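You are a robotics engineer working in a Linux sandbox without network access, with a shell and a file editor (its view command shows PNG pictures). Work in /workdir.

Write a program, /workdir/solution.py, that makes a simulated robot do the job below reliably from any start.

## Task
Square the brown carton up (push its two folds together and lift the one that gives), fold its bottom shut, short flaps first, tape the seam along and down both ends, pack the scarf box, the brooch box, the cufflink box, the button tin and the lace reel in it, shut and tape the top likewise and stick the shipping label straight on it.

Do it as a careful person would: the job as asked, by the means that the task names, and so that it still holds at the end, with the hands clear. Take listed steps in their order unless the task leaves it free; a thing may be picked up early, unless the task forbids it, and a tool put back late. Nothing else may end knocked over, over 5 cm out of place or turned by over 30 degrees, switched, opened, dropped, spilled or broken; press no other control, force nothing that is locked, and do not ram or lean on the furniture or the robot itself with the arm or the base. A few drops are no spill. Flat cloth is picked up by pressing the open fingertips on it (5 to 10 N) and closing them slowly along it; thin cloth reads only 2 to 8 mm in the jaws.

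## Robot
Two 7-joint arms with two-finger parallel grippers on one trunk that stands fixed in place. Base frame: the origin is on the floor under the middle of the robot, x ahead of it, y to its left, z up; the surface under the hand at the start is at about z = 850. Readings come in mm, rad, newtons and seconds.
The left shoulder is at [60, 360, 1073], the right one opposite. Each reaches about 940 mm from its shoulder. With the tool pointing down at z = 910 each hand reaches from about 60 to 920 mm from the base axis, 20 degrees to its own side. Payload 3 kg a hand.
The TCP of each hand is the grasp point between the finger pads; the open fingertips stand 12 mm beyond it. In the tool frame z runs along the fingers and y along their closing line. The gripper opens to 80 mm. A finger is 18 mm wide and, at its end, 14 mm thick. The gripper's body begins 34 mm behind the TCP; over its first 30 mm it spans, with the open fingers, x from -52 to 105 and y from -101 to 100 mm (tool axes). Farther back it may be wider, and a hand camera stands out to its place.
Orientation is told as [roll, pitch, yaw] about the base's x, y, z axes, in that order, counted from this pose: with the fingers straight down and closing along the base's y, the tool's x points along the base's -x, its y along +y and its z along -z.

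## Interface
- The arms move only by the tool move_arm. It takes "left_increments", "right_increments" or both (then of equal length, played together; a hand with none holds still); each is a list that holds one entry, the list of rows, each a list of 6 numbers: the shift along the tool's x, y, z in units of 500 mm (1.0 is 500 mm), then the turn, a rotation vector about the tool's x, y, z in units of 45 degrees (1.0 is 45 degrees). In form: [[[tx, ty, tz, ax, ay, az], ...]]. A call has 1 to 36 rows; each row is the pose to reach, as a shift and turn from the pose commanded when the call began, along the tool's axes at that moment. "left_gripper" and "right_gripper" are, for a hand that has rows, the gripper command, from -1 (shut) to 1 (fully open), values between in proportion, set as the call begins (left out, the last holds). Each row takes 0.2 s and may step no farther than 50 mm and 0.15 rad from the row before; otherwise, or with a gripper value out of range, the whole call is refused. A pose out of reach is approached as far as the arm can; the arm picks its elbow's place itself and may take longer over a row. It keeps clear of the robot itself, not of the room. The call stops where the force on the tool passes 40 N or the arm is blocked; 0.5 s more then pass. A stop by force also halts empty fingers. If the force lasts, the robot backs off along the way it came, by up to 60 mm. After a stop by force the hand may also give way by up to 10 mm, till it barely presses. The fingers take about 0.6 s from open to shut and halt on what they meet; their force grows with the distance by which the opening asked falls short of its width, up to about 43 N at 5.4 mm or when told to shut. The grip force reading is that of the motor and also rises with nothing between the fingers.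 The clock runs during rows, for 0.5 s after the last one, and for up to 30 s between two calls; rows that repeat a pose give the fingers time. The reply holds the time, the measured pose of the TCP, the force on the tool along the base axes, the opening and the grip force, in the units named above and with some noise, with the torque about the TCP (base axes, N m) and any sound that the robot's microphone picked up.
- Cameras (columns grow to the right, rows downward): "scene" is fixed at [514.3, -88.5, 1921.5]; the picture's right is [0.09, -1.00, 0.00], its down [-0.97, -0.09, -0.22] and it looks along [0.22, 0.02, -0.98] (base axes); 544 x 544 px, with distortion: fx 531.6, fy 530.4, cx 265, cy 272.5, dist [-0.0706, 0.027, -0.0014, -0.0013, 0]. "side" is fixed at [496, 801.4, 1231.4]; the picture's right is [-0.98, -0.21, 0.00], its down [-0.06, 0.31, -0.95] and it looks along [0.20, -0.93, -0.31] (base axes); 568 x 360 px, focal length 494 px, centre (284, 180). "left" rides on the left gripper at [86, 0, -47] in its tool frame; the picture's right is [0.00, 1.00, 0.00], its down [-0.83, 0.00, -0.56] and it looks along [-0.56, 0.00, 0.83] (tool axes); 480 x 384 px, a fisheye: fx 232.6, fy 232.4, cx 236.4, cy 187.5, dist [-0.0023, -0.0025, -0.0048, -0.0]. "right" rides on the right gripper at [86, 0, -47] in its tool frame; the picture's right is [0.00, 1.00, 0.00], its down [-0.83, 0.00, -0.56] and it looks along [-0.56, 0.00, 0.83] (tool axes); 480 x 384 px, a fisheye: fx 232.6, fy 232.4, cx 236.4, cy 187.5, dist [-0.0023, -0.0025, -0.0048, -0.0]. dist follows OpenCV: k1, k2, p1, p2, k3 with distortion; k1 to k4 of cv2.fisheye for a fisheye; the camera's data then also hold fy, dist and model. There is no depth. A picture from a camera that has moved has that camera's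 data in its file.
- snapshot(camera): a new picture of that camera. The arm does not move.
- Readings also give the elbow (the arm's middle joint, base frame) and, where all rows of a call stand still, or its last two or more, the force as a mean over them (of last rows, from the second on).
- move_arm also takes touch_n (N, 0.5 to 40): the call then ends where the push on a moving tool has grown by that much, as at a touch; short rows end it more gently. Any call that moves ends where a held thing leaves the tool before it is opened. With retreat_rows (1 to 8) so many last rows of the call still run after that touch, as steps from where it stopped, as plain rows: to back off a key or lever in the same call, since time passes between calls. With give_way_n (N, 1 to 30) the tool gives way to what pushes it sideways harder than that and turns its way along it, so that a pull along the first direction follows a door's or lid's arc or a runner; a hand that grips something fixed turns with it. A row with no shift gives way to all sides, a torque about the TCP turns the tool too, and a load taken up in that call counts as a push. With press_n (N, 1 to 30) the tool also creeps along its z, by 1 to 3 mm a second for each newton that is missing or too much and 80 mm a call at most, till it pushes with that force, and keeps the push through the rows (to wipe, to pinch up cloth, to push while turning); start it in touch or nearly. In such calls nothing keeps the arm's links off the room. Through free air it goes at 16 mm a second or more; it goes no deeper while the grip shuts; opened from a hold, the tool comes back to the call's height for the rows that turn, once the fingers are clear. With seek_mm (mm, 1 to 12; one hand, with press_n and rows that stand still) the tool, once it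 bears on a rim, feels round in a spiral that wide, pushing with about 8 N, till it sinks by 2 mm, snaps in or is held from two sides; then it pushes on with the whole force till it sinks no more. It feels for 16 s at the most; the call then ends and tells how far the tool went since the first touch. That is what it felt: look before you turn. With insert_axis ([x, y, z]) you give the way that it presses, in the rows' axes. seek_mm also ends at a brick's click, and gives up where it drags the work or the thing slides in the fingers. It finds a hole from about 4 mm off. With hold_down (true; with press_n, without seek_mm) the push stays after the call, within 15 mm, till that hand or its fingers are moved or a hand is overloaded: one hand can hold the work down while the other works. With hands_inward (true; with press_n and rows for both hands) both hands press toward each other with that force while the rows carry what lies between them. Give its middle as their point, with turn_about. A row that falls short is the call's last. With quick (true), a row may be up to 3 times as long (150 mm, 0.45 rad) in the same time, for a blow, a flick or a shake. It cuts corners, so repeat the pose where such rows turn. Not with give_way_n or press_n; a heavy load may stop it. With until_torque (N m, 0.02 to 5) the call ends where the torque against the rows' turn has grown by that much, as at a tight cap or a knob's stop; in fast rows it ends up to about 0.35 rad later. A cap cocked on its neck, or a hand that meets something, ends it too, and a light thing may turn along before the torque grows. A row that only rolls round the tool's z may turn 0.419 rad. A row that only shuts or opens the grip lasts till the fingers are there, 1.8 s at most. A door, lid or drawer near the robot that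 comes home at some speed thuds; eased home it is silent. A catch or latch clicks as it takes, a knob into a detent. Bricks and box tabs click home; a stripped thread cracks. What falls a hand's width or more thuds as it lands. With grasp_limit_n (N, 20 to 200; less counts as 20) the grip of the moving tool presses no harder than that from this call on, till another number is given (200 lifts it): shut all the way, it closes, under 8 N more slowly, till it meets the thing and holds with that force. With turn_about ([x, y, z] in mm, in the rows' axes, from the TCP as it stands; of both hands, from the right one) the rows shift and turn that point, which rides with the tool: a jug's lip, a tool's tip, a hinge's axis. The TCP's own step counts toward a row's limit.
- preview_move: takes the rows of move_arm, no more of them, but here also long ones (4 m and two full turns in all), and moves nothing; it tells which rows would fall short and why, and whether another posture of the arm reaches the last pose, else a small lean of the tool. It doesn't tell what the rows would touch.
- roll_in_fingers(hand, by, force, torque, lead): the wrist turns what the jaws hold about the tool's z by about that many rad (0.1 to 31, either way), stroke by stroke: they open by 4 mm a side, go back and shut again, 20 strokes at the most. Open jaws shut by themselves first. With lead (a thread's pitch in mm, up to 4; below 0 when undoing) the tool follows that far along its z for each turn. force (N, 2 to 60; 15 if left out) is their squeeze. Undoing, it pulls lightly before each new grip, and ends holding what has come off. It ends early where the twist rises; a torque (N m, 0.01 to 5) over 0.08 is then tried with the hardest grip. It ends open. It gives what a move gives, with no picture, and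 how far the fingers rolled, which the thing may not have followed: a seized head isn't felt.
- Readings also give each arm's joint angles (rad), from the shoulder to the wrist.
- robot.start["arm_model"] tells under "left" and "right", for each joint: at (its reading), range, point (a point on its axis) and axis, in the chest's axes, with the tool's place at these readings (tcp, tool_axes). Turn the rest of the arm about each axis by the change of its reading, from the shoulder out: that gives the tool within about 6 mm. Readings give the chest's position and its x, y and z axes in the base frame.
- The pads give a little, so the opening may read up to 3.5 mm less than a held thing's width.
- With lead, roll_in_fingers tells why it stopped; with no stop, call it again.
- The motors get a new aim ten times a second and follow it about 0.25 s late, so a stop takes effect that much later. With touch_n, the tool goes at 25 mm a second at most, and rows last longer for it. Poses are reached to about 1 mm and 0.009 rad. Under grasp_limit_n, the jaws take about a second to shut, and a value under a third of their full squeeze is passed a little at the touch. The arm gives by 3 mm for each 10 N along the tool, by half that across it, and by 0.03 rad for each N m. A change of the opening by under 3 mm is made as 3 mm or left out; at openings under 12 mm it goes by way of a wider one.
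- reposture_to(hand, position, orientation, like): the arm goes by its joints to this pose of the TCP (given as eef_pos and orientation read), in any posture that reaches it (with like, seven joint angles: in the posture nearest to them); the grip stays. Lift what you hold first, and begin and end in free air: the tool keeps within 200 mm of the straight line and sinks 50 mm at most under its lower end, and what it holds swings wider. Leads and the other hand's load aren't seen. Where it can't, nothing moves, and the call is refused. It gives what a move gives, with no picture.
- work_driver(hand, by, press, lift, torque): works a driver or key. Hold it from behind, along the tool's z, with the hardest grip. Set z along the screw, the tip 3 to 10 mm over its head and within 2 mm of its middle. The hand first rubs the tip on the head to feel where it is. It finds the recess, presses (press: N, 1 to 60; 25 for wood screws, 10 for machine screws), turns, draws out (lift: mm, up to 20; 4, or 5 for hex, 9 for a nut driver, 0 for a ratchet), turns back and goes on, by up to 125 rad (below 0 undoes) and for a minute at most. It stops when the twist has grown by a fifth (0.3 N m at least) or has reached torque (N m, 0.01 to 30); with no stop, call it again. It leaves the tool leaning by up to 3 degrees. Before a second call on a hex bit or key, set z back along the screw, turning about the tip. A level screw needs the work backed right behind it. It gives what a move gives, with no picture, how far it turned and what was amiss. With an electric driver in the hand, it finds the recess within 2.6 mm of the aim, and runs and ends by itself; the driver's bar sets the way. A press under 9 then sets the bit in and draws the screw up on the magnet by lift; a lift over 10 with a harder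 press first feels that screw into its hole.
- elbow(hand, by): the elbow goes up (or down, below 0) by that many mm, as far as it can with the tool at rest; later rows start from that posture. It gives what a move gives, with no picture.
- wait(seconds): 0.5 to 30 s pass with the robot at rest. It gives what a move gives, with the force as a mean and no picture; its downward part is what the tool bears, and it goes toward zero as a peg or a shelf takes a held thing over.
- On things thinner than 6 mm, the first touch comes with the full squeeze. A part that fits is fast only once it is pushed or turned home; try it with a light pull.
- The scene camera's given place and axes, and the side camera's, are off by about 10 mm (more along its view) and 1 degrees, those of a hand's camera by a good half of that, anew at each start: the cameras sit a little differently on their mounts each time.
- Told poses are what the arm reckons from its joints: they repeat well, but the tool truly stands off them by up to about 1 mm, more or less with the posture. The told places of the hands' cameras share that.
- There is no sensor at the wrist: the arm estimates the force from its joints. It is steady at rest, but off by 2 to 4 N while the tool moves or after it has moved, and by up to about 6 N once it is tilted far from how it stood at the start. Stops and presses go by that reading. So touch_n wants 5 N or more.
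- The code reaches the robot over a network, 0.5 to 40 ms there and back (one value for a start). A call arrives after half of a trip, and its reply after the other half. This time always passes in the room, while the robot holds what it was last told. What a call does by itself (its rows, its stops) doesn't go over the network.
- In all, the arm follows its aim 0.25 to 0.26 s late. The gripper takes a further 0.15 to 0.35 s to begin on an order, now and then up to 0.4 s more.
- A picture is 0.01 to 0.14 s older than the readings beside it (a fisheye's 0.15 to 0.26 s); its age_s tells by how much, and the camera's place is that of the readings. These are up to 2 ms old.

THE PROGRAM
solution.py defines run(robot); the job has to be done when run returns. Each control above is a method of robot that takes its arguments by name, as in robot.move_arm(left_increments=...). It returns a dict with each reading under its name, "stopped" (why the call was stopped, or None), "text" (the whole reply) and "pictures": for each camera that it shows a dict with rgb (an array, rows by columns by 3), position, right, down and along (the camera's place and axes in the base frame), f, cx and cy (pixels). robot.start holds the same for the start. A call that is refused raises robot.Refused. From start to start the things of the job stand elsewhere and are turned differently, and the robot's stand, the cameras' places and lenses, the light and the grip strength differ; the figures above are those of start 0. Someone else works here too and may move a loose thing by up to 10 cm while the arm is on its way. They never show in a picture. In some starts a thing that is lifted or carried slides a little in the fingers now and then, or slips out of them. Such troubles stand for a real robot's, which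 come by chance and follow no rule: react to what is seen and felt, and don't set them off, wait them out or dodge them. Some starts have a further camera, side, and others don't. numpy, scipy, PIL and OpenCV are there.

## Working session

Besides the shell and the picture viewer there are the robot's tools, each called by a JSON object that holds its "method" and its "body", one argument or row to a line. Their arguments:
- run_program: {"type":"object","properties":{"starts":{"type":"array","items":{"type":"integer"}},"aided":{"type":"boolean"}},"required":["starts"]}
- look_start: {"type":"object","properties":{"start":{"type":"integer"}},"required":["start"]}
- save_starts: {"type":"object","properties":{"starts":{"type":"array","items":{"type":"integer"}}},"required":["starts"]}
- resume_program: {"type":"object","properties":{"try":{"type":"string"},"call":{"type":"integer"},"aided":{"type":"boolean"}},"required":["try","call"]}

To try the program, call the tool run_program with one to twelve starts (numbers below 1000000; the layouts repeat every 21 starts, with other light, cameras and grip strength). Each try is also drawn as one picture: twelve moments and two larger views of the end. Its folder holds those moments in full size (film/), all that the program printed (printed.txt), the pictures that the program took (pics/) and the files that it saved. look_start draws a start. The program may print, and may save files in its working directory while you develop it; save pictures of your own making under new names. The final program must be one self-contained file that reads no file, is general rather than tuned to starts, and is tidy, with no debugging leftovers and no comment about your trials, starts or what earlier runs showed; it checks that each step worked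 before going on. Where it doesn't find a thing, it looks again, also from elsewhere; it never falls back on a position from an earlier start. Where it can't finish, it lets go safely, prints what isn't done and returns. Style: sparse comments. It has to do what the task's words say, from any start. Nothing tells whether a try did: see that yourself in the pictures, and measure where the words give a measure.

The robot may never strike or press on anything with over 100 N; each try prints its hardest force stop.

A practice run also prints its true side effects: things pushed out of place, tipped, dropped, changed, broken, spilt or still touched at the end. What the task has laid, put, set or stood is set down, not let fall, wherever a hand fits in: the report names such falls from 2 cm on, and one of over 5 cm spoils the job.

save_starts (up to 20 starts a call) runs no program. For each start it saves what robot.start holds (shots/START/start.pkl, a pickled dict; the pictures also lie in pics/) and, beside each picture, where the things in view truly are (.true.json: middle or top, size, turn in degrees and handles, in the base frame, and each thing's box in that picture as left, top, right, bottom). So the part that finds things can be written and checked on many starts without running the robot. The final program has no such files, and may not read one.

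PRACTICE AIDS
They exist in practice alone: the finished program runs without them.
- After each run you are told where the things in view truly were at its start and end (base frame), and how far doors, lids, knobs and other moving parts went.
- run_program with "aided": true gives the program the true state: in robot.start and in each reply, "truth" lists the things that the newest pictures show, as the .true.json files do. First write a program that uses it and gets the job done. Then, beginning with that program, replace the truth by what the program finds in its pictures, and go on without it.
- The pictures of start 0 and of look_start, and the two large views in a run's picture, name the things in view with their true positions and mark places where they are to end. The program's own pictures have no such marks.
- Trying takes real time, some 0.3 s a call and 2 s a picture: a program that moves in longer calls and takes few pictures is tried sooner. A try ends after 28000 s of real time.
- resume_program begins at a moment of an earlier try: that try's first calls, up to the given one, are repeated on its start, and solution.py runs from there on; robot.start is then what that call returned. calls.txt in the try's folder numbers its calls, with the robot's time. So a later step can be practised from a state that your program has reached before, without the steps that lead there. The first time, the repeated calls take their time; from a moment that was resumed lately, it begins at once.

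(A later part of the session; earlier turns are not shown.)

```bash
cd /workdir && wc -l src/*.py && cat src/a_base.py
```

```text
  207 src/a_base.py
   46 src/b_kin.py
   59 src/c_cam.py
   67 src/d_cal.py
  225 src/dbg.py
  146 src/e_fit.py
  146 src/f_find.py
  271 src/m_steps.py
  154 src/n_tape.py
  161 src/o_pack.py
   50 src/p_label.py
  181 src/r_job.py
 1713 total
import contextlib
import functools
import itertools
import math
import re
import types

import cv2
import numpy as np
from scipy.optimize import least_squares
from scipy.spatial.transform import Rotation, Slerp

X, Y, Z = np.eye(3)
DOWN = np.diag([-1.0, 1.0, -1.0])
HANDS = ("left", "right")
CAMERA = np.array([86.0, 0.0, -47.0])
TABLE = 850.0
TIP = np.array([0.0, 0.0, 12.0])

# The carton's inner size, its card and flaps, in mm. The short flaps' creases are sunk below the rim.
LONG, SHORT, CARD, FLAP = 220.0, 150.0, 3.5, 75.0
WALL, SUNK = 101.4, 4.1
RIM_UP, RIM_DOWN = CARD / 2 + WALL, FLAP + WALL
END = LONG / 2 + CARD


class Failed(Exception):
    pass


class Slipped(Failed):
    pass


def require(condition, otherwise):
    if not condition:
        raise Failed(otherwise)


def vec(*a):
    return np.array(a, float)


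def unit(v):
    return np.asarray(v, float) / np.linalg.norm(v)


def sin(deg):
    return math.sin(math.radians(deg))


def cos(deg):
    return math.cos(math.radians(deg))


def rot(axis, deg):
    return Rotation.from_rotvec(unit(axis) * math.radians(deg)).as_matrix()


def rotvec(R):
    return Rotation.from_matrix(R).as_rotvec()


def wrap(deg, period=360.0):
    return (deg + period / 2) % period - period / 2


def pose(p=(0, 0, 0), R=np.eye(3)):
    T = np.eye(4)
    T[:3, :3], T[:3, 3] = R, p
    return T


def inv(T):
    return pose(-T[:3, :3].T @ T[:3, 3], T[:3, :3].T)


def apply(T, pts):
    return np.asarray(pts, float) @ T[:3, :3].T + T[:3, 3]


def shifted(T, d):
    return pose(T[:3, 3] + d, T[:3, :3])


def aim(z, x):
    """Tool axes with the fingers along z and the camera side towards x."""
    z = unit(z)
    x = unit(x - np.dot(x, z) * z)
    return np.column_stack([x, np.cross(z, x), z])


def turned(T, point, axis, deg):
    R = rot(axis, deg)
    return pose(point - R @ point, R) @ T


def blend(A, B, t):
    R = A[:3, :3] @ Rotation.from_rotvec(t * rotvec(A[:3, :3].T @ B[:3, :3])).as_matrix()
    return pose(A[:3, 3] + t * (B[:3, 3] - A[:3, 3]), R)


def gap(A, B):
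    return np.linalg.norm(A[:3, 3] - B[:3, 3]), np.linalg.norm(rotvec(A[:3, :3].T @ B[:3, :3]))


class Arms:
    """Moves both hands through poses given in the base frame."""

    def __init__(self, robot):
        self.robot = robot
        self.last = robot.start
        self.cmd = {h: self.at(h) for h in HANDS}
        self.chain = {h: Chain(robot.start, h) for h in HANDS}
        self.mount = {h: np.zeros(6) for h in HANDS}
        self.rips = 0

    def at(self, hand):
        R = Rotation.from_euler("xyz", self.last[hand + "_orientation"]).as_matrix()
        return pose(self.last[hand + "_eef_pos"], R @ DOWN)

    def force(self, hand):
        return np.array(self.last[hand + "_force"])

    def width(self, hand):
        return self.last[hand + "_grip_width"]

    def joints(self, hand):
        return np.array(self.last[hand + "_joint angles"])

    def sync(self, *hands):
        for h in hands or HANDS:
            self.cmd[h] = self.at(h)

    def play(self, rows, grips, **options):
        """Plays the rows in one call. Returns how many of them were done; one that falls a little short is the last."""
        args = dict(options)
        for h, poses in rows.items():
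            steps = [inv(self.cmd[h]) @ T for T in poses]
            args[h + "_increments"] = [[[*map(float, S[:3, 3] / 500), *map(float, rotvec(S[:3, :3]) / (math.pi / 4))] for S in steps]]
            if grips.get(h) is not None:
                args[h + "_gripper"] = float(np.clip(grips[h] / 40 - 1, -1, 1))
        self.last = self.robot.move_arm(**args)
        text, stopped = self.last["text"], self.last["stopped"]
        self.rips += len(re.findall(r"\brip\b", text))
        short = dict(re.findall(r"(left|right) hand out of reach\D*(\d+)", text))
        done = min(map(int, short.values()), default=len(poses))
        for h, poses in rows.items():
            self.cmd[h] = self.at(h) if stopped or h in short else poses[done - 1]
        if "left the tool" in (stopped or ""):
            raise Slipped("it slipped out of the fingers")
        require(not stopped or "touch_n" in options, stopped)
        for h in short:
            distance, angle = gap(self.cmd[h], rows[h][done - 1])
            require(distance < 35 and angle < 0.2, f"the {h} arm doesn't reach its goal")
        return done

    def move(self, left=None, right=None, step=40.0, turn=0.13, grips=None, hold=0, **options):
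        """Goes through the given poses; returns why it stopped, or None."""
        ways = {h: [w] if isinstance(w, np.ndarray) else list(w)
                for h, w in zip(HANDS, (left, right)) if w is not None}
        count = max(map(len, ways.values()))
        ways = {h: [self.cmd[h]] + w + w[-1:] * (count - len(w)) for h, w in ways.items()}
        rows = {h: [] for h in ways}
        for i in range(count):
            gaps = [gap(w[i], w[i + 1]) for w in ways.values()]
            n = max(1, *(math.ceil(max(d / step, a / turn) - 1e-6) for d, a in gaps))
            for h, w in ways.items():
                rows[h] += [blend(w[i], w[i + 1], (k + 1) / n) for k in range(n)]
        rows = {h: r + r[-1:] * hold for h, r in rows.items()}
        done = self.play({h: r[:36] for h, r in rows.items()}, grips or {}, **options)
        rest = {h: r[done:] for h, r in rows.items() if r[done:]}
        return self.last["stopped"] or (self.move(**rest, step=step, turn=turn, **options) if rest else None)

    def go(self, hand, way, grip=None, **options):
        return self.move(**{hand: way}, grips={hand: grip}, **options)

    def grip(self, hand, width, **options):
        self.go(hand, self.cmd[hand], grip=width, hold=3, **options)
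        return self.width(hand)

    def reposture(self, hand, T, like):
        angles = Rotation.from_matrix(T[:3, :3] @ DOWN).as_euler("xyz")
        self.last = self.robot.reposture_to(hand=hand, position=T[:3, 3].tolist(), orientation=angles.tolist(), like=[float(q) for q in like])
        self.sync(hand)

    def ready(self, hand, T, like=None):
        """Rises clear of the table and takes the pose, by default with the elbow out."""
        if self.cmd[hand][2, 3] < 1150:
            here = self.cmd[hand][:3, 3]
            back = min(0, 620 - here[0])
            self.go(hand, [shifted(self.cmd[hand], vec(back * k, 0, (1160 - here[2]) * h)) for k, h in ((0.3, 0.6), (1, 1))])
        self.reposture(hand, T, self.chain[hand].elbow_out(T) if like is None else like)

    def set_elbow(self, hand, z):
        self.last = self.robot.elbow(hand=hand, by=float(z - self.last[hand + "_elbow"][2]))

    def picture(self, hand):
        return self.robot.snapshot(camera=hand)["pictures"][hand]

    def blocks(self):
        return [b for h in HANDS for b in hand_blocks(self.at(h), self.width(h))]

    def look(self, hand, way=None, **options):
        if way is not None:
            self.go(hand, way, hold=2, **options)
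        return View(mounted(self.picture(hand), self.mount[hand]), self.blocks())
```

```bash
cd /workdir && cat src/n_tape.py src/r_job.py
```

```text
# The tape gun's frame lies at its middle, x from the handle to the roller, z along the roll's axis.
# It is held with the handle's end resting under the hand's camera, so that its weight can't turn it in the jaws.
DRAG = pose(vec(-48, -16, 23), DOWN)
HANDLE = pose(vec(-48, -16, -1), rot(Y, -20.5) @ DOWN)
ROLLER = vec(139.5, -47, 0)
TAIL = 55


def gun_way(G, edge):
    """From the gun's place out to where the hand has room for a deep grip."""
    return [G] + [shifted(G, vec(edge + 115 - G[0, 3], y, 0)) for y in (4, 66)]


def grip_handle(A, T):
    """Shuts the fingers on the gun's handle, or opens them again if it isn't there."""
    held = not A.go("right", T, grip=45, step=5, turn=0.08, hold=1, touch_n=15) and 20 < A.grip("right", 0) < 24.5
    if not held:
        A.grip("right", 45)
    return held


def drag_gun(A, way):
    if grip_handle(A, way[0] @ DRAG):
        A.go("right", [shifted(G @ DRAG, Z) for G in way[1:]], step=10, hold=1)
        return A.grip("right", 45)


def take_gun(A, room):
    """Finds the gun, pulls it clear of its neighbours and lifts it."""
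    G, pulled = room.gun, False
    A.ready("right", viewing(apply(G, -20 * X), 380, heading(G), 60))
    for _ in range(3):
        poses = [viewing(apply(G, -20 * X), distance, side, 58) for distance, side in ((250, 0), (380, -25), (400, 25))]
        G = locate(A, "right", "the tape gun", poses, lambda views: find_gun(views, apply(G, 36 * X)[:2], 150), 0.38)
        if not pulled:
            room.gun = G
        way = [G, *gun_way(room.gun, room.edge)[1 + pulled:]]
        A.go("right", [shifted(G @ DRAG, 60 * Z), shifted(G @ DRAG, 25 * Z)], grip=45)
        if drag_gun(A, way):
            pulled = True
            A.go("right", shifted(way[-1] @ HANDLE, 14 * Z), turn=0.08)
            if grip_handle(A, way[-1] @ HANDLE):
                room.gun_in_hand = True
                A.go("right", shifted(way[-1] @ HANDLE, 30 * Z), step=8)
                return
    raise Failed("the fingers miss the tape gun")


def put_gun(A, room):
    way = gun_way(room.gun, room.edge)[::-1]
    here, over = A.cmd["right"], shifted(way[0] @ HANDLE, 120 * Z)
    A.go("right", [shifted(blend(here, over, 0.5), vec(0, -40, 70)), over, shifted(way[0] @ HANDLE, 40 * Z)], step=30, turn=0.11)
    A.go("right", way[0] @ HANDLE, step=5, hold=1, touch_n=15)
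    A.grip("right", 45)
    room.gun_in_hand = False
    A.go("right", shifted(way[0] @ DRAG, 3 * Z), step=8, turn=0.08)
    back = drag_gun(A, way)
    A.go("right", shifted(A.cmd["right"], 100 * Z), step=20)
    require(back, "the tape gun can't be put back")


def rolling(B, x, z, slope):
    """The hand that holds the roller at x, z of the carton, the gun's handle raised by the slope."""
    R = np.column_stack([X * cos(slope) - Z * sin(slope), X * sin(slope) + Z * cos(slope), -Y])
    return B @ pose(vec(x, 0, z) - R @ ROLLER, R) @ HANDLE


def roll(A, B, top, way, **options):
    """Takes the roller through (x, height over the top, slope)."""
    A.go("right", [rolling(B, x, top + z, slope) for x, z, slope in way], **options)


def tape_end(A, B, top, out, slope, heights, push):
    """Rolls along the far (1) or near (-1) end wall. The gun yields in the jaws under this push, so the hand keeps closing in."""
    first, last = heights
    for more in (0, 3, 6):
        before = A.rips
        roll(A, B, top, [(out * (END + 26), first, slope)], step=15)
        roll(A, B, top, [(out * (END + 6), first, slope)], step=4, hold=1)
        wall = apply(inv(B) @ A.at("right") @ inv(HANDLE), ROLLER)[0] - out * (push + more)
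        roll(A, B, top, [(wall, first, slope), (wall - 4 * out, last, slope)], step=4)
        if A.rips - before >= 1 + (more == 0):
            return wall - 4 * out
        roll(A, B, top, [(out * (END + 26), last, slope)], step=10)
    raise Failed("no tape sticks to the carton's end")


def steadying(B, x, z):
    """The left hand with its fingertips on the left rim of the shut carton."""
    return leaning(apply(B, vec(x, 64, z)), B[:3, 1], 38, corner=vec(9, 0, 12))


def tape_seam(A, B, top):
    ahead, side = B[:3, 0], B[:3, 1]

    def aside(z):
        return steadying(B, -10, top + z)

    here, over = A.cmd["right"], rolling(B, END + 30, top + 15, 82)
    A.go("right", [shifted(here, vec(-60, 0, 200)), shifted(blend(here, over, 0.5), vec(-40, -60, 150)), shifted(over, vec(-30, -80, 20)), over], step=25, turn=0.1)
    A.go("left", shifted(A.cmd["left"], -3.5 * Z), step=4)
    roll(A, B, top, [(END + 26, -TAIL, 85)], step=15)
    A.set_elbow("right", 1400)
    wall = tape_end(A, B, top, 1, 85, (-TAIL, -3), 8)
    roll(A, B, top, [(wall + 1, 5, 80), (wall - 6, 8.5, 75)], step=3)
    roll(A, B, top, [(25, 8.3, 68)], step=7)
    here = A.cmd["left"]
    upright = leaning(apply(B, vec(-115, 130, top + 35)), unit(side / 2 - ahead), 22)
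    A.go("left", [shifted(here, 20 * Z - 20 * ahead), shifted(here, 30 * Z - 30 * ahead + 60 * side), upright,
                  shifted(aside(30), 50 * side), aside(20)], step=20, grip=80)
    A.go("left", aside(-7), step=5)
    roll(A, B, top, [(-40, 8, 66), (-END - 2, 7.5, 64)], step=7)
    roll(A, B, top, [(-END - 14, 7, 54), (-END - 22, 0, 36)], step=12, turn=0.08)
    wall = tape_end(A, B, top, -1, 22, (-8, -TAIL), 4)
    roll(A, B, top, [(wall - 22, -TAIL, 24)], step=8)
    A.go("right", [shifted(rolling(B, -END - 50, top - 20, 45), -80 * side), shifted(rolling(B, -END - 50, top + 60, 60), -200 * side)], step=20)
    A.go("left", aside(60), step=15)


def pinch(P, clear):
    """Both hands with their fingertips at the long walls, on the y axis of the frame P."""
    return [P @ pose(out * (SHORT / 2 + CARD + clear) - 9 * X - R @ vec(9, 0, 12), R)
            for out in (Y, -Y) for R in [aim(-out * cos(15) + X * sin(15), -X)]]


def quarter_turn(A, first, last, corners):
    """Rolls the pinched carton by 90 degrees, its corners (in the pinch frame) clear of the table."""
    A.move(*pinch(first, -5), step=4, hold=1)
    way = []
    for t in np.linspace(0, 1, 11):
        P = blend(first, last, t)
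        way.append(shifted(P, (apply(first, corners)[:, 2].min() + 15 - apply(P, corners)[:, 2].min()) * Z))
    A.move(*zip(*[pinch(P, -5) for P in way]), step=15, turn=0.1)
    A.move(*pinch(last, -5), step=5, hold=1)
    A.move(*pinch(last, 15), step=7)


def turn_over(A, B, goal):
    tall = RIM_DOWN + CARD
    corners = np.array([(x, 0, z) for x in (-END, END) for z in (-tall / 2, tall / 2)])
    stands = [B @ pose(tall / 2 * Z), goal @ pose(END * Z, rot(Y, 90)), goal @ pose(tall / 2 * Z, rot(Y, 180))]
    holds = [pose(vec(-30, 0, 50)), pose(vec(-35, 0, 12), rot(Y, -90))]
    first = stands[0] @ holds[0]
    over = pinch(shifted(first, 90 * Z), 50)
    for hand, T in zip(HANDS, over):
        A.ready(hand, shifted(T, vec(-40, 0, 1170 - T[2, 3])))
    A.move(*zip(over, pinch(first, 15)), step=25, grips={"left": 20, "right": 20})
    for i, hold in enumerate(holds):
        if i:
            A.move(*zip(*[pinch(blend(stands[1] @ holds[0], stands[1] @ hold, t), 15) for t in (0.25, 0.5, 0.75, 1)]), turn=0.12)
        quarter_turn(A, stands[i] @ hold, stands[i + 1] @ hold, apply(inv(hold), corners))
    A.move(*pinch(shifted(stands[2] @ holds[1], 170 * Z), 70), step=25)


PARK = {"left": pose(vec(520, 250, 1170), DOWN), "right": pose(vec(520, -300, 1170), DOWN)}


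def look_round(A, targets):
    """Looks at a target with each hand from five sides and learns how the cameras sit."""
    angles = (380, 0, 66), (340, -50, 56), (270, -10, 50), (340, 45, 58), (300, 5, 68)
    for hand, target in zip(HANDS, targets):
        A.ready(hand, viewing(target, *angles[0]))
    pics, blocks = {h: [] for h in HANDS}, []
    for angle in angles:
        A.move(*[viewing(target, *angle) for target in targets], grips={"left": 80, "right": 80}, hold=2)
        blocks.append(A.blocks())
        for hand in HANDS:
            pics[hand].append(A.picture(hand))
    for hand in HANDS:
        A.mount[hand] = calibrate(pics[hand], A.at(hand))
    return [[View(mounted(pic, A.mount[hand]), b) for pic, b in zip(pics[hand], blocks)] for hand in HANDS]


def survey(A, room):
    wanted = {
        "edge": (lambda: find_edge(left + right), 0.25),
        "mat": (lambda: find_mat(left), 0.25),
        "gun": (lambda: find_gun(right), 0.35),
        "label": (lambda: find_label(right), 0.45),
        "carton": (lambda: find_flat(right, on_table(720, -50, -90), ((130, 190), 45)), 0.28),
        **{name: (lambda name=name: find_thing(left, name, (740, 240), (220, 280)), SURE) for name in THINGS},
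    }
    found = {}
    for x, y in ((720, 170), (760, 300), (660, 220)):
        left, right = look_round(A, (vec(x, y, TABLE), vec(x + 10, -185 - y / 2, TABLE)))
        for name in wanted.keys() - found.keys():
            find, least = wanted[name]
            place, score = find()
            if score > least:
                found[name] = place
        if len(found) == len(wanted):
            break
    require(len(found) == len(wanted), "not to be seen: " + ", ".join(wanted.keys() - found.keys()))
    room.things = {name: found.pop(name) for name in THINGS}
    vars(room).update(found)
    lay_out(room)


def lay_out(room):
    """Picks the places to work at."""
    left, right = room.mat[:, 1].min(), room.gun[1, 3] + 64
    ahead = min(np.clip(700, room.edge + 135, room.edge + 155), room.label[0, 3] - 178)
    room.flat = on_table(ahead, min(max(-15, right + 345), left - 160), -90)
    room.work = on_table(np.clip(room.edge + 120, 672, 692), np.clip(left - 130, -90, -40), -11)
    room.packing = on_table(room.work[0, 3], np.clip(left - 180, -95, -40), -23)


def see_flat(A, near):
    poses = [viewing(apply(near, 95 * X), *angle) for angle in ((330, 0, 66), (400, 30, 60), (400, -30, 60))]
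    return locate(A, "right", "the flat carton", poses, lambda views: find_flat(views, near, (110, 30)), 0.3)


def see_tube(A, near):
    poses = [viewing(apply(near, vec(70, 0, 50)), *angle) for angle in ((360, 0, 58), (400, -25, 56), (300, 0, 68))]
    above, aside = A.look("left"), A.cmd["right"]
    found = locate(A, "right", "the carton", poses, lambda views: find_tube([above, *views], near), 0.23)
    A.go("right", aside, grip=0)
    return found


def open_carton(A, room):
    F = room.carton
    for offset in (0, -0.7, 0.7, 0):
        for _ in range(3):
            if gap(F, room.flat)[0] > 12 or gap(F, room.flat)[1] > 0.06:
                slide_flat(A, F, room.flat, room.edge)
                F = see_flat(A, room.flat)
        square_up(A, F, offset)
        F, shear = see_tube(A, F)
        if shear > 30:
            break
        F = see_flat(A, F)
    else:
        raise Failed("the carton's fold doesn't lift")
    standing = on_table(*room.work[:2, 3], 15)
    stand_up(A, F, shear, standing)
    set_square(A, standing, room.work, shear + 10)


def shut_bottom(A, room):
    room.carton = fold_flaps(A, room.work, RIM_DOWN)


def see_shut(A, room, rim):
    room.carton = watch(A, room.carton, rim, (90, 90, 90, 90, 90), (4, 0, 0, 0, 0))


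def tape(A, room, rim):
    take_gun(A, room)
    tape_seam(A, room.carton, rim + CARD)
    put_gun(A, room)
    A.ready("left", PARK["left"])
    see_shut(A, room, rim)
    require(tape_share(A.look("right"), room.carton, rim) > 0.85, "the tape doesn't cover the seam")


def tape_bottom(A, room):
    tape(A, room, RIM_DOWN)


def turn_up(A, room):
    upright = on_table(*room.work[:2, 3], 0)
    turn_over(A, room.carton, upright)
    splay_top(A, upright, room.packing)
    room.carton = room.packing


def fill(A, room):
    for name in THINGS:
        pack(A, room, name)


def shut_top(A, room):
    retake_top(A, room.carton, room.work)
    room.carton = fold_flaps(A, room.work, RIM_UP)


def tape_top(A, room):
    tape(A, room, RIM_UP)


def label(A, room):
    take_label(A, room.label)
    stick_label(A, room.carton)
    see_shut(A, room, RIM_UP)
    B = room.carton
    L, score = find_label([A.look("right")], B[:2, 3], 60, RIM_UP + 2, heading(B))
    require(score > 0.45 and abs(heading(inv(B) @ L)) < 6, "the label isn't seen lying straight on the carton")


STEPS = {
    "find the things": survey,
    "square the carton up": open_carton,
    "fold its bottom shut": shut_bottom,
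    "tape its bottom": tape_bottom,
    "turn it over": turn_up,
    "pack the things": fill,
    "fold its top shut": shut_top,
    "tape its top": tape_top,
    "stick the label on": label,
}


def let_go(A, room):
    """Sets down what the hands hold and takes them away."""
    with contextlib.suppress(Failed, A.robot.Refused):
        A.sync()
        if room.gun_in_hand:
            A.go("right", shifted(A.cmd["right"], vec(0, -60, 60)), step=15)
            put_gun(A, room)
    laden = [h for h in HANDS if A.width(h) > 0.15 and A.last[h + "_grasp_force"] > 8]
    for hands in [laden] if laden and on_card(A, *laden) else zip(laden):
        with contextlib.suppress(Failed, A.robot.Refused):
            drop = min(hand_points([A.cmd[h]], A.width(h))[:, 2].min() for h in hands) - TABLE - 5
            A.move(**{h: shifted(A.cmd[h], -drop * Z) for h in hands}, step=5, touch_n=6)
    for hand in HANDS:
        with contextlib.suppress(Failed, A.robot.Refused):
            A.grip(hand, min(80, A.width(hand) + 25))
            back = shifted(A.cmd[hand], -40 * A.cmd[hand][:3, 2])
            A.go(hand, [back, shifted(back, max(0, 1170 - back[2, 3]) * Z)], step=15)


def run(robot):
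    A, room, left_to_do = Arms(robot), types.SimpleNamespace(gun_in_hand=False), dict(STEPS)
    try:
        for name, step in STEPS.items():
            step(A, room)
            del left_to_do[name]
        A.ready("right", PARK["right"])
    except (Failed, robot.Refused) as trouble:
        print("Stopped:", trouble)
        let_go(A, room)
    print("Not done: " + ", ".join(left_to_do) if left_to_do else "The carton is packed, taped and labelled.")
```

```bash
cd /workdir && cat src/m_steps.py src/b_kin.py
```

```text
# With its shoulder turned so far the left elbow stands wide, and the wrist stays bent while it works on the flaps.
WIDE = -0.4


def leaning(point, out, tilt, camera=1, corner=TIP):
    """A hand leaning towards `out`, its camera on that side (1) or opposite (-1), `corner` at the point."""
    R = aim(-Z * cos(tilt) - out * sin(tilt), camera * (out * cos(tilt) - Z * sin(tilt)))
    return pose(point - R @ corner, R)


def on_card(A, *hands):
    return all(1.5 < A.width(h) < 6 for h in hands)


def locate(A, hand, what, poses, find, least):
    """Looks from one pose after the other until the finder, whose last result is its score, is sure."""
    for T in poses:
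        here = A.cmd[hand]
        *found, score = find([A.look(hand, [shifted(here, max(0, T[2, 3] - 40 - here[2, 3]) * Z), T], grip=80)])
        if score > least:
            return found[0] if len(found) == 1 else found
    raise Failed(f"{what} isn't to be seen")


def slide_flat(A, now, goal, edge):
    """Drags the flat carton to its place, turning it near the table's edge where there is room."""
    hand, middle = pose(vec(100, 0, 22), aim(-Z, -Y)), pose(75 * X)
    free = vec(min(edge + 115, now[0, 3] + 20), (goal @ middle)[1, 3], TABLE)
    way = [pose(free, T[:3, :3]) @ inv(middle) for T in (now, goal)] if gap(now, goal)[1] > 0.15 else []
    A.go("right", [shifted(now @ hand, 50 * Z), shifted(now @ hand, 12 * Z)], grip=80)
    if A.go("right", shifted(now @ hand, -6 * Z), step=4, touch_n=6):
        hand[2, 3] += A.at("right")[2, 3] - (now @ hand)[2, 3] - 3
        A.go("right", [T @ hand for T in (now, *way, goal)], step=8, turn=0.03, hold=1)
    A.go("right", shifted(A.cmd["right"], 60 * Z))


def square_up(A, F, offset):
    """Pushes the two folds together and lifts the right one; the offset raises the fingertip that has to sit in it."""
    o, u = F[:3, 3], F[:3, 0]

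    def left(s, h, tilt=7):
        return leaning(o + s * u + h * Z, -u, tilt, 1, vec(-9, 0, 12))

    def right(s, h, tilt=20):
        return leaning(o + s * u + h * Z, u, tilt, -1, vec(9, 0, 12))

    A.move([left(-150, 180), left(-122, 70)], [right(250, 180), right(272, 70)], grips={"left": 0, "right": 0})
    with contextlib.suppress(Failed):
        A.move(left(-119, 20, 5), right(269, 24, 16), step=12)
        up = bool(A.move(left(-118, 3.5, 5), right(268, 7.4 + offset, 16), step=3, hold=1, touch_n=12))
        A.move(left(-106, 3.5 + up, 5), right(248, 7.4 + offset + up, 16), step=2, hold=2)
        A.go("right", [right(98 + 150 * cos(a) + a / 5, 2.5 + 150 * sin(a), 14 + a / 3) for a in (6, 12, 20)], step=3)
        angles = (30, 45, 60, 75, 90, 106)
        lefts = [left(-110 - max(0, 36 - 59 * cos(a) / sin(a)), 12 if a > 70 else 4) for a in angles]
        rights = [right(110 + 146 * cos(a), CARD + 146 * sin(a), min(40, a)) for a in angles]
        A.move(lefts, rights, step=6, turn=0.06, hold=4)
        A.move(lefts[:1:-1], rights[:1:-1], step=8)
    A.move([left(-115, 12), left(-135, 40), left(-160, 270)], [right(215, 140, 40), right(250, 170, 40), right(280, 280)], step=15, hold=2)


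def stand_up(A, F, shear, B):
    """Takes the lying tube by its upper bottom flap and stands it with that flap on the left."""
    u, v = F[:3, 0], F[:3, 1]
    # Any lower, and the upright gripper would meet the table.
    height = max(110, 1.5 * CARD + SHORT * sin(shear))
    T = pose(apply(F, vec(SHORT * cos(shear), -WALL / 2 - 60, height)), aim(v, -u))
    A.go("left", shifted(A.cmd["left"], vec(-120, 0, 30)), grip=76)
    A.reposture("left", shifted(T, 220 * Z - 70 * v), like=[1.6, 0.7, -0.7, 1.9, -1.8, 0.9, 1.1])
    A.go("left", [shifted(T, -70 * v), T], step=20, hold=1)
    A.grip("left", 0)
    require(on_card(A, "left"), "the fingers missed the carton's flap")
    end = B @ pose(vec(0, (SHORT + CARD) / 2, RIM_DOWN + 60), DOWN)
    yaw = math.degrees(rotvec(end[:3, :3] @ (rot(-u, 90) @ T[:3, :3]).T)[2])
    way = [shifted(T, 60 * Z), shifted(T, 120 * Z)]
    for t in np.linspace(0, 1, 9)[1:]:
        R = rot(Z, yaw * t**1.5) @ rot(-u, 90 * min(1, 1.3 * t)) @ T[:3, :3]
        p = T[:3, 3] + t * (end - T)[:3, 3]
        way.append(pose(vec(p[0], p[1], B[2, 3] + np.interp(t, (0, 0.25, 0.7, 1), (270, 330, 310, 265))), R))
    A.go("left", way + [shifted(end, 15 * Z)], step=25, turn=0.11)
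    A.go("left", end, step=6, hold=1)


def on_flap(B, rim, out, angle, radius, along=0.0):
    """Point and normal on the outside of the flap on the side `out` (carton axes), folded inwards by the angle."""
    hinge = out * vec(LONG, SHORT, 0) / 2 + (rim - SUNK * abs(out[0])) * Z + along * np.cross(Z, out)
    normal = out * cos(angle) + Z * sin(angle)
    return apply(B, hinge + radius * (Z * cos(angle) - out * sin(angle)) + CARD * normal), B[:3, :3] @ normal


def pushing(B, rim, out, angle, radius, R, along=0.0):
    """Fingertips with axes R rolling on a flap without slip; the jaws are shut if they close across the crease."""
    across = B[:3, :3] @ out @ R
    k = int(abs(across[1]) > abs(across[0]))
    corner = -(9, 14)[k] * np.sign(on_flap(B, rim, out, angle, 0)[1] @ R[:, k])
    point = on_flap(B, rim, out, angle, radius - corner * np.sign(across[k]), along)[0]
    return pose(point - R @ (TIP + corner * np.eye(3)[k]), R)


def flap_grip(B, rim, side, x, angle, shear=90.0, radius=60.0, pitch=0.0):
    hinge = vec(x, SHORT / 2, rim) + (side < 0) * vec(-SHORT * cos(shear), -SHORT * sin(shear), 0)
    return B @ turned(pose(hinge + vec(0, side * CARD / 2, radius), rot(Y, -pitch) @ DOWN), hinge, X, side * angle)


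def by_flaps(A, rim, xs, plan, **options):
    """Moves both hands on their long flaps through (carton frame, left angle, right angle)."""
    A.move(*zip(*[(flap_grip(T, rim, 1, xs[0], a), flap_grip(T, rim, -1, xs[1], b)) for T, a, b in plan]), step=20, turn=0.1, **options)


def splay_top(A, B, goal):
    xs = 0, -70
    B, _ = take_flaps(A, B, RIM_UP, xs)
    up = shifted(goal, 100 * Z)
    by_flaps(A, RIM_UP, xs, [(B, -15, -15), (shifted(B, 20 * Z), -30, -30), (up, -50, -55), (up, -70, -80), (up, -85, -105)], hold=2)
    by_flaps(A, RIM_UP, xs, [(up, -65, -80), (up, -42, -50), (shifted(goal, 10 * Z), -42, -50), (goal, -42, -50)], hold=1)
    A.grip("left", 40)
    A.go("left", [flap_grip(goal, RIM_UP, 1, 0, -42, radius=105), shifted(flap_grip(goal, RIM_UP, 1, 0, -30, radius=130), 20 * Z)], step=20)


def release(A, hand, B, rim, x):
    side = 1 if hand == "left" else -1
    A.grip(hand, 40)
    A.go(hand, flap_grip(B, rim, side, x - 25, -36, radius=105), step=15)


def take_flaps(A, B, rim, xs, shear=90.0):
    """Looks at the open carton and takes both long flaps. Returns its frame and shear."""
    for hand, side, x in zip(HANDS, (1, -1), xs):
        T = flap_grip(B, rim, side, x, 0, shear)
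        high = pose(vec(*(T[:2, 3] + side * 60 * B[:2, 1] - 80 * B[:2, 0]), TABLE + max(rim + 180, 320)), T[:3, :3])
        A.ready(hand, high, A.chain[hand].elbow_out(high, WIDE if hand == "left" else 0))
    A.move(A.cmd["left"], A.cmd["right"], grips={"left": 80, "right": 80}, hold=2)
    views = [A.look(h) for h in HANDS]
    seen, shape, score = find_carton(views, B, rim, (shear, 0, 0, 0, 0), (20, 12, 12, 12, 12), (25, 10))
    if score < 0.24:
        views += [A.look(h, shifted(A.cmd[h], vec(-50, 0, 40))) for h in HANDS]
        seen, shape, score = find_carton(views, B, rim, (shear, 0, 0, 0, 0), (25, 20, 20, 20, 20), (105, 25))
    require(score > 0.2, "the open carton isn't to be seen")
    B = seen
    grips = [flap_grip(B, rim, side, x, 0, shape[0]) for side, x in zip((1, -1), xs)]
    A.move(*[shifted(T, 45 * Z) for T in grips], grips={"left": 60, "right": 60})
    A.move(*grips, step=15, hold=1)
    A.move(*grips, grips={"left": 0, "right": 0}, hold=3)
    require(on_card(A, *HANDS), "the fingers missed a long flap")
    return B, shape[0]


def set_square(A, B, goal, shear):
    x = -70
    A.grip("left", 50)
    A.go("left", shifted(A.cmd["left"], 50 * Z))
    overshear(A, *take_flaps(A, B, RIM_DOWN, (0, x), shear), goal, x)


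def overshear(A, B, shear, goal, x):
    plan = [(-15, shear)] + [(-30, a) for a in np.linspace(shear, 144, 9)]
    A.move(*zip(*[(flap_grip(B, RIM_DOWN, 1, 0, f), flap_grip(B, RIM_DOWN, -1, x, f, a)) for f, a in plan]), step=12, turn=0.08, hold=3)
    A.go("right", [flap_grip(B, RIM_DOWN, -1, x, -30, a) for a in (135, 125, 110, 100, 90)], step=12)
    frames = [shifted(B, 6 * Z), shifted(blend(B, goal, 0.5), 6 * Z), shifted(goal, 6 * Z), goal]
    by_flaps(A, RIM_DOWN, (0, x), [(T, -30, -30) for T in frames] + [(goal, a, a) for a in (-45, -58, -68)], hold=3)
    by_flaps(A, RIM_DOWN, (0, x), [(goal, a, a) for a in (-50, -33)])
    release(A, "right", goal, RIM_DOWN, x)


def watch(A, B, rim, shape, play, least=-90, what="the carton"):
    """Looks at the carton from its right side until it is seen with at least these angles. Returns its frame."""
    poses = [viewing(apply(B, (rim - 10) * Z), 300, heading(B) + side, dip) for side, dip in ((65, 50), (45, 45), (80, 42))]
    spreads = iter(((12, 6), (50, 15), (110, 30)))

    def find(views):
        seen, angles, score = find_carton(views, B, rim, shape, play, next(spreads))
        return seen, score * all(angles >= least)

    return locate(A, "right", what, poses, find, 0.29)


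def sideways(B, pitch, lean=0.0):
    """Axes of the right hand with its jaws along the seam and its camera to the right."""
    return B[:3, :3] @ rot(X, -lean) @ aim(vec(sin(pitch), 0, -cos(pitch)), -Y)


# A push on a short flap skews the open tube and turns the flap towards the held wall. So it is pushed close to that wall, whose
# upright flap guides it in, and the finger drifts off the guide. Columns: angle, radius, y, pitch, lean, angle of the guide.
FAR = np.array([(-15, 53, 37, 22, -20, -5), (20, 54, 37, 16, -20, -4), (50, 54, 25, 6, -14, -2), (78, 54, 13, -2, -9, -1),
                (102, 54, 13, -2, -8, -1), (112, 53, 13, -1, -6, -22), (128, 50, 13, 3, -2, -36)])
NEAR = np.array([(-25, 64, 22, 42, -20, -3), (30, 64, 22, 42, -20, -2), (65, 60, 18, 42, -12, 2), (90, 57, 17, 42, -5, 2),
                 (104, 56, 17, 40, -3, 0), (128, 50, 17, 24, 0, -24)])


def corner(B, rim, angle):
    return flap_grip(B, rim, 1, -102, angle, pitch=47)


def fold_short(A, B, rim, out, hold):
    table = FAR if out[0] > 0 else NEAR

    def both(angles):
        rows = [(a, *(np.interp(a, table[:, 0], column) for column in table.T[1:])) for a in angles]
        return ([hold(guide) for *_, guide in rows],
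                [pushing(B, rim, out, a, radius, sideways(B, pitch, lean), out[0] * y) for a, radius, y, pitch, lean, _ in rows])

    (guide,), (first,) = both(table[:1, 0])
    start = shifted(first, (B[2, 3] + rim + 110 - first[2, 3]) * Z)
    A.go("right", [shifted(A.cmd["right"], (start - A.cmd["right"])[2, 3] * Z), shifted(start, -70 * B[:3, 1])], grip=0)
    A.move(guide, [start, first], step=20, turn=0.1)
    for a in ((0, 15), (30,), (45,), (60,), (75,), (85,), (95,), (102,), (112,), (128,)):
        A.move(*both(a), step=5, turn=0.08)
    A.move(hold(-26), both((112,))[1] + [shifted(both((100,))[1][0], 12 * Z), shifted(both((70,))[1][0], 30 * Z)], step=8)
    A.go("right", [shifted(A.cmd["right"], 45 * Z), pose(apply(B, vec(20, -130, rim + 120)), sideways(B, 20))])


def regrip(A, way):
    A.grip("left", 40)
    A.go("left", way, step=20)
    A.grip("left", 0)
    require(on_card(A, "left"), "the fingers missed the left flap")


def fold_flaps(A, B, rim):
    ahead, side = B[:3, 0], B[:3, 1]

    def top(x, y, z):
        return apply(B, vec(x, y, rim + z))

    def press(x, z, pitch=0):
        return pose(top(x + middle, -60, z + 12), sideways(B, pitch, 5))

    def push(angle, lift=0):
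        return shifted(pushing(B, rim, -Y, angle, 55, sideways(B, 0, -45), 40), lift * Z)

    def astride(angle, lift=0):
        point = on_flap(B, rim, Y, angle, 52, 85)[0] - 23 * side + lift * Z
        return leaning(point, -ahead, 38, corner=vec(9, 0, 12))

    A.go("right", [shifted(A.cmd["right"], 40 * Z), pose(top(20, -150, 130), sideways(B, 20))])
    for out, x, pitch in ((X, -88, 20), (-X, 50, 8)):
        hold = functools.partial(flap_grip, B, rim, 1, x, pitch=pitch)
        regrip(A, hold(-26))
        fold_short(A, B, rim, out, hold)
    A.set_elbow("left", 1160)
    regrip(A, [flap_grip(B, rim, 1, -96, -26, pitch=22), corner(B, rim, -26)])
    A.go("left", corner(B, rim, -2), turn=0.08)
    seen = watch(A, B, rim, (88, 50, 50, -2, -33), (10, 35, 35, 6, 15), (0, 40, 40, -90, -90), "the carton with its short flaps folded in")
    middle = (inv(B) @ seen)[0, 3]
    A.go("right", press(-18, 75, 15))
    A.go("right", press(-20, 55, 15))
    A.go("right", [press(-12, 42, 15), press(-3, 27, 15)], step=5)
    A.go("right", [press(2, 15, 5), press(2, 8)], step=5)
    A.go("right", press(1, -5), step=5)
    A.go("left", [corner(B, rim, 20), corner(B, rim, 42)], turn=0.08)
    A.go("right", [press(0, 80), pose(top(30, -150, 100), sideways(B, 0, -15)), shifted(push(-50, 40), -35 * side)], step=25)
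    A.go("right", [shifted(push(-50), -20 * side), push(-50)], step=10)
    A.go("right", [push(a) for a in (-30, 0, 25, 50, 75, 93)], step=6, hold=1)
    A.go("left", corner(B, rim, 18), turn=0.08)
    A.grip("left", 46)
    A.go("left", astride(14), step=10)
    A.go("left", [astride(a) for a in (30, 50, 75, 94)], step=6, hold=1)
    A.go("right", [push(93, 20), shifted(push(93, 110), -100 * side)], step=20)
    return watch(A, seen, rim, (90, 90, 90, 80, 80), (4, 0, 0, 15, 15), 76, "the carton with its long flaps lying flat")


def retake_top(A, B, goal):
    T = flap_grip(B, RIM_UP, 1, 0, -37)
    high = shifted(flap_grip(B, RIM_UP, 1, 0, 0), vec(-40, 150, 160))
    A.ready("left", high, A.chain["left"].elbow_out(high, WIDE))
    A.go("left", [flap_grip(B, RIM_UP, 1, 0, -37, radius=130), T], step=25, grip=50)
    A.grip("left", 0, grasp_limit_n=200)
    require(on_card(A, "left"), "the fingers missed the left flap")
    by_flaps(A, RIM_UP, (0, -70), [(B, -30, -30), (blend(B, goal, 0.5), -30, -20), (goal, -30, -8), (goal, -30, -32)])
    release(A, "right", goal, RIM_UP, -70)


class Chain:
    """Kinematics of one arm in the base frame."""

    def __init__(self, start, hand):
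        model = start["arm_model"][hand]
        chest = pose(start["chest position"], np.array(start["chest axes"]).T)
        self.zero = np.array(model["at"])
        self.low, self.high = np.array(model["range"]).T
        self.low[3] = max(self.low[3], 0.47)
        self.points = apply(chest, model["point"])
        self.axes = np.array([chest[:3, :3] @ unit(a) for a in model["axis"]])
        axes = Rotation.from_matrix(np.array(model["tool_axes"]).T).as_matrix()
        self.tool = chest @ pose(model["tcp"], axes)

    def forward(self, q):
        T, points, axes = np.eye(4), [], []
        for p, a, angle in zip(self.points, self.axes, q - self.zero):
            points.append(apply(T, p))
            axes.append(T[:3, :3] @ a)
            R = cv2.Rodrigues(a * angle)[0]
            T = T @ pose(p - R @ p, R)
        return T @ self.tool, np.array(points), np.array(axes)

    def solve(self, goal, q, margin=0.05, rounds=60, held=()):
        """Joint angles near q for a pose, and how far (mm) they miss it."""
        q = np.array(q, float)
        low, high = self.low + margin, self.high - margin
        for _ in range(rounds):
            T, points, axes = self.forward(q)
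            error = np.r_[goal[:3, 3] - T[:3, 3], 300 * cv2.Rodrigues(goal[:3, :3] @ T[:3, :3].T)[0].ravel()]
            miss = np.linalg.norm(error)
            if miss < 0.3:
                break
            J = np.vstack([np.cross(axes, T[:3, 3] - points).T, 300 * axes.T])
            J[:, list(held)] = 0
            for _ in range(2):
                dq = J.T @ np.linalg.solve(J @ J.T + 100 * np.eye(6), error)
                J[:, ((q <= low) & (dq < 0)) | ((q >= high) & (dq > 0))] = 0
            q = np.clip(q + dq * min(1, 0.3 / (np.abs(dq).max() + 1e-9)), low, high)
        return q, miss

    def elbow_out(self, goal, shoulder=0.0):
        tries = [self.solve(goal, (shoulder, 0.3, 0.3, 1.8, 0, 1.2, roll), held=[0]) for roll in (-0.8, -2.8, 1.2)]
        return min(tries, key=lambda t: round(t[1] / 5))[0]
```

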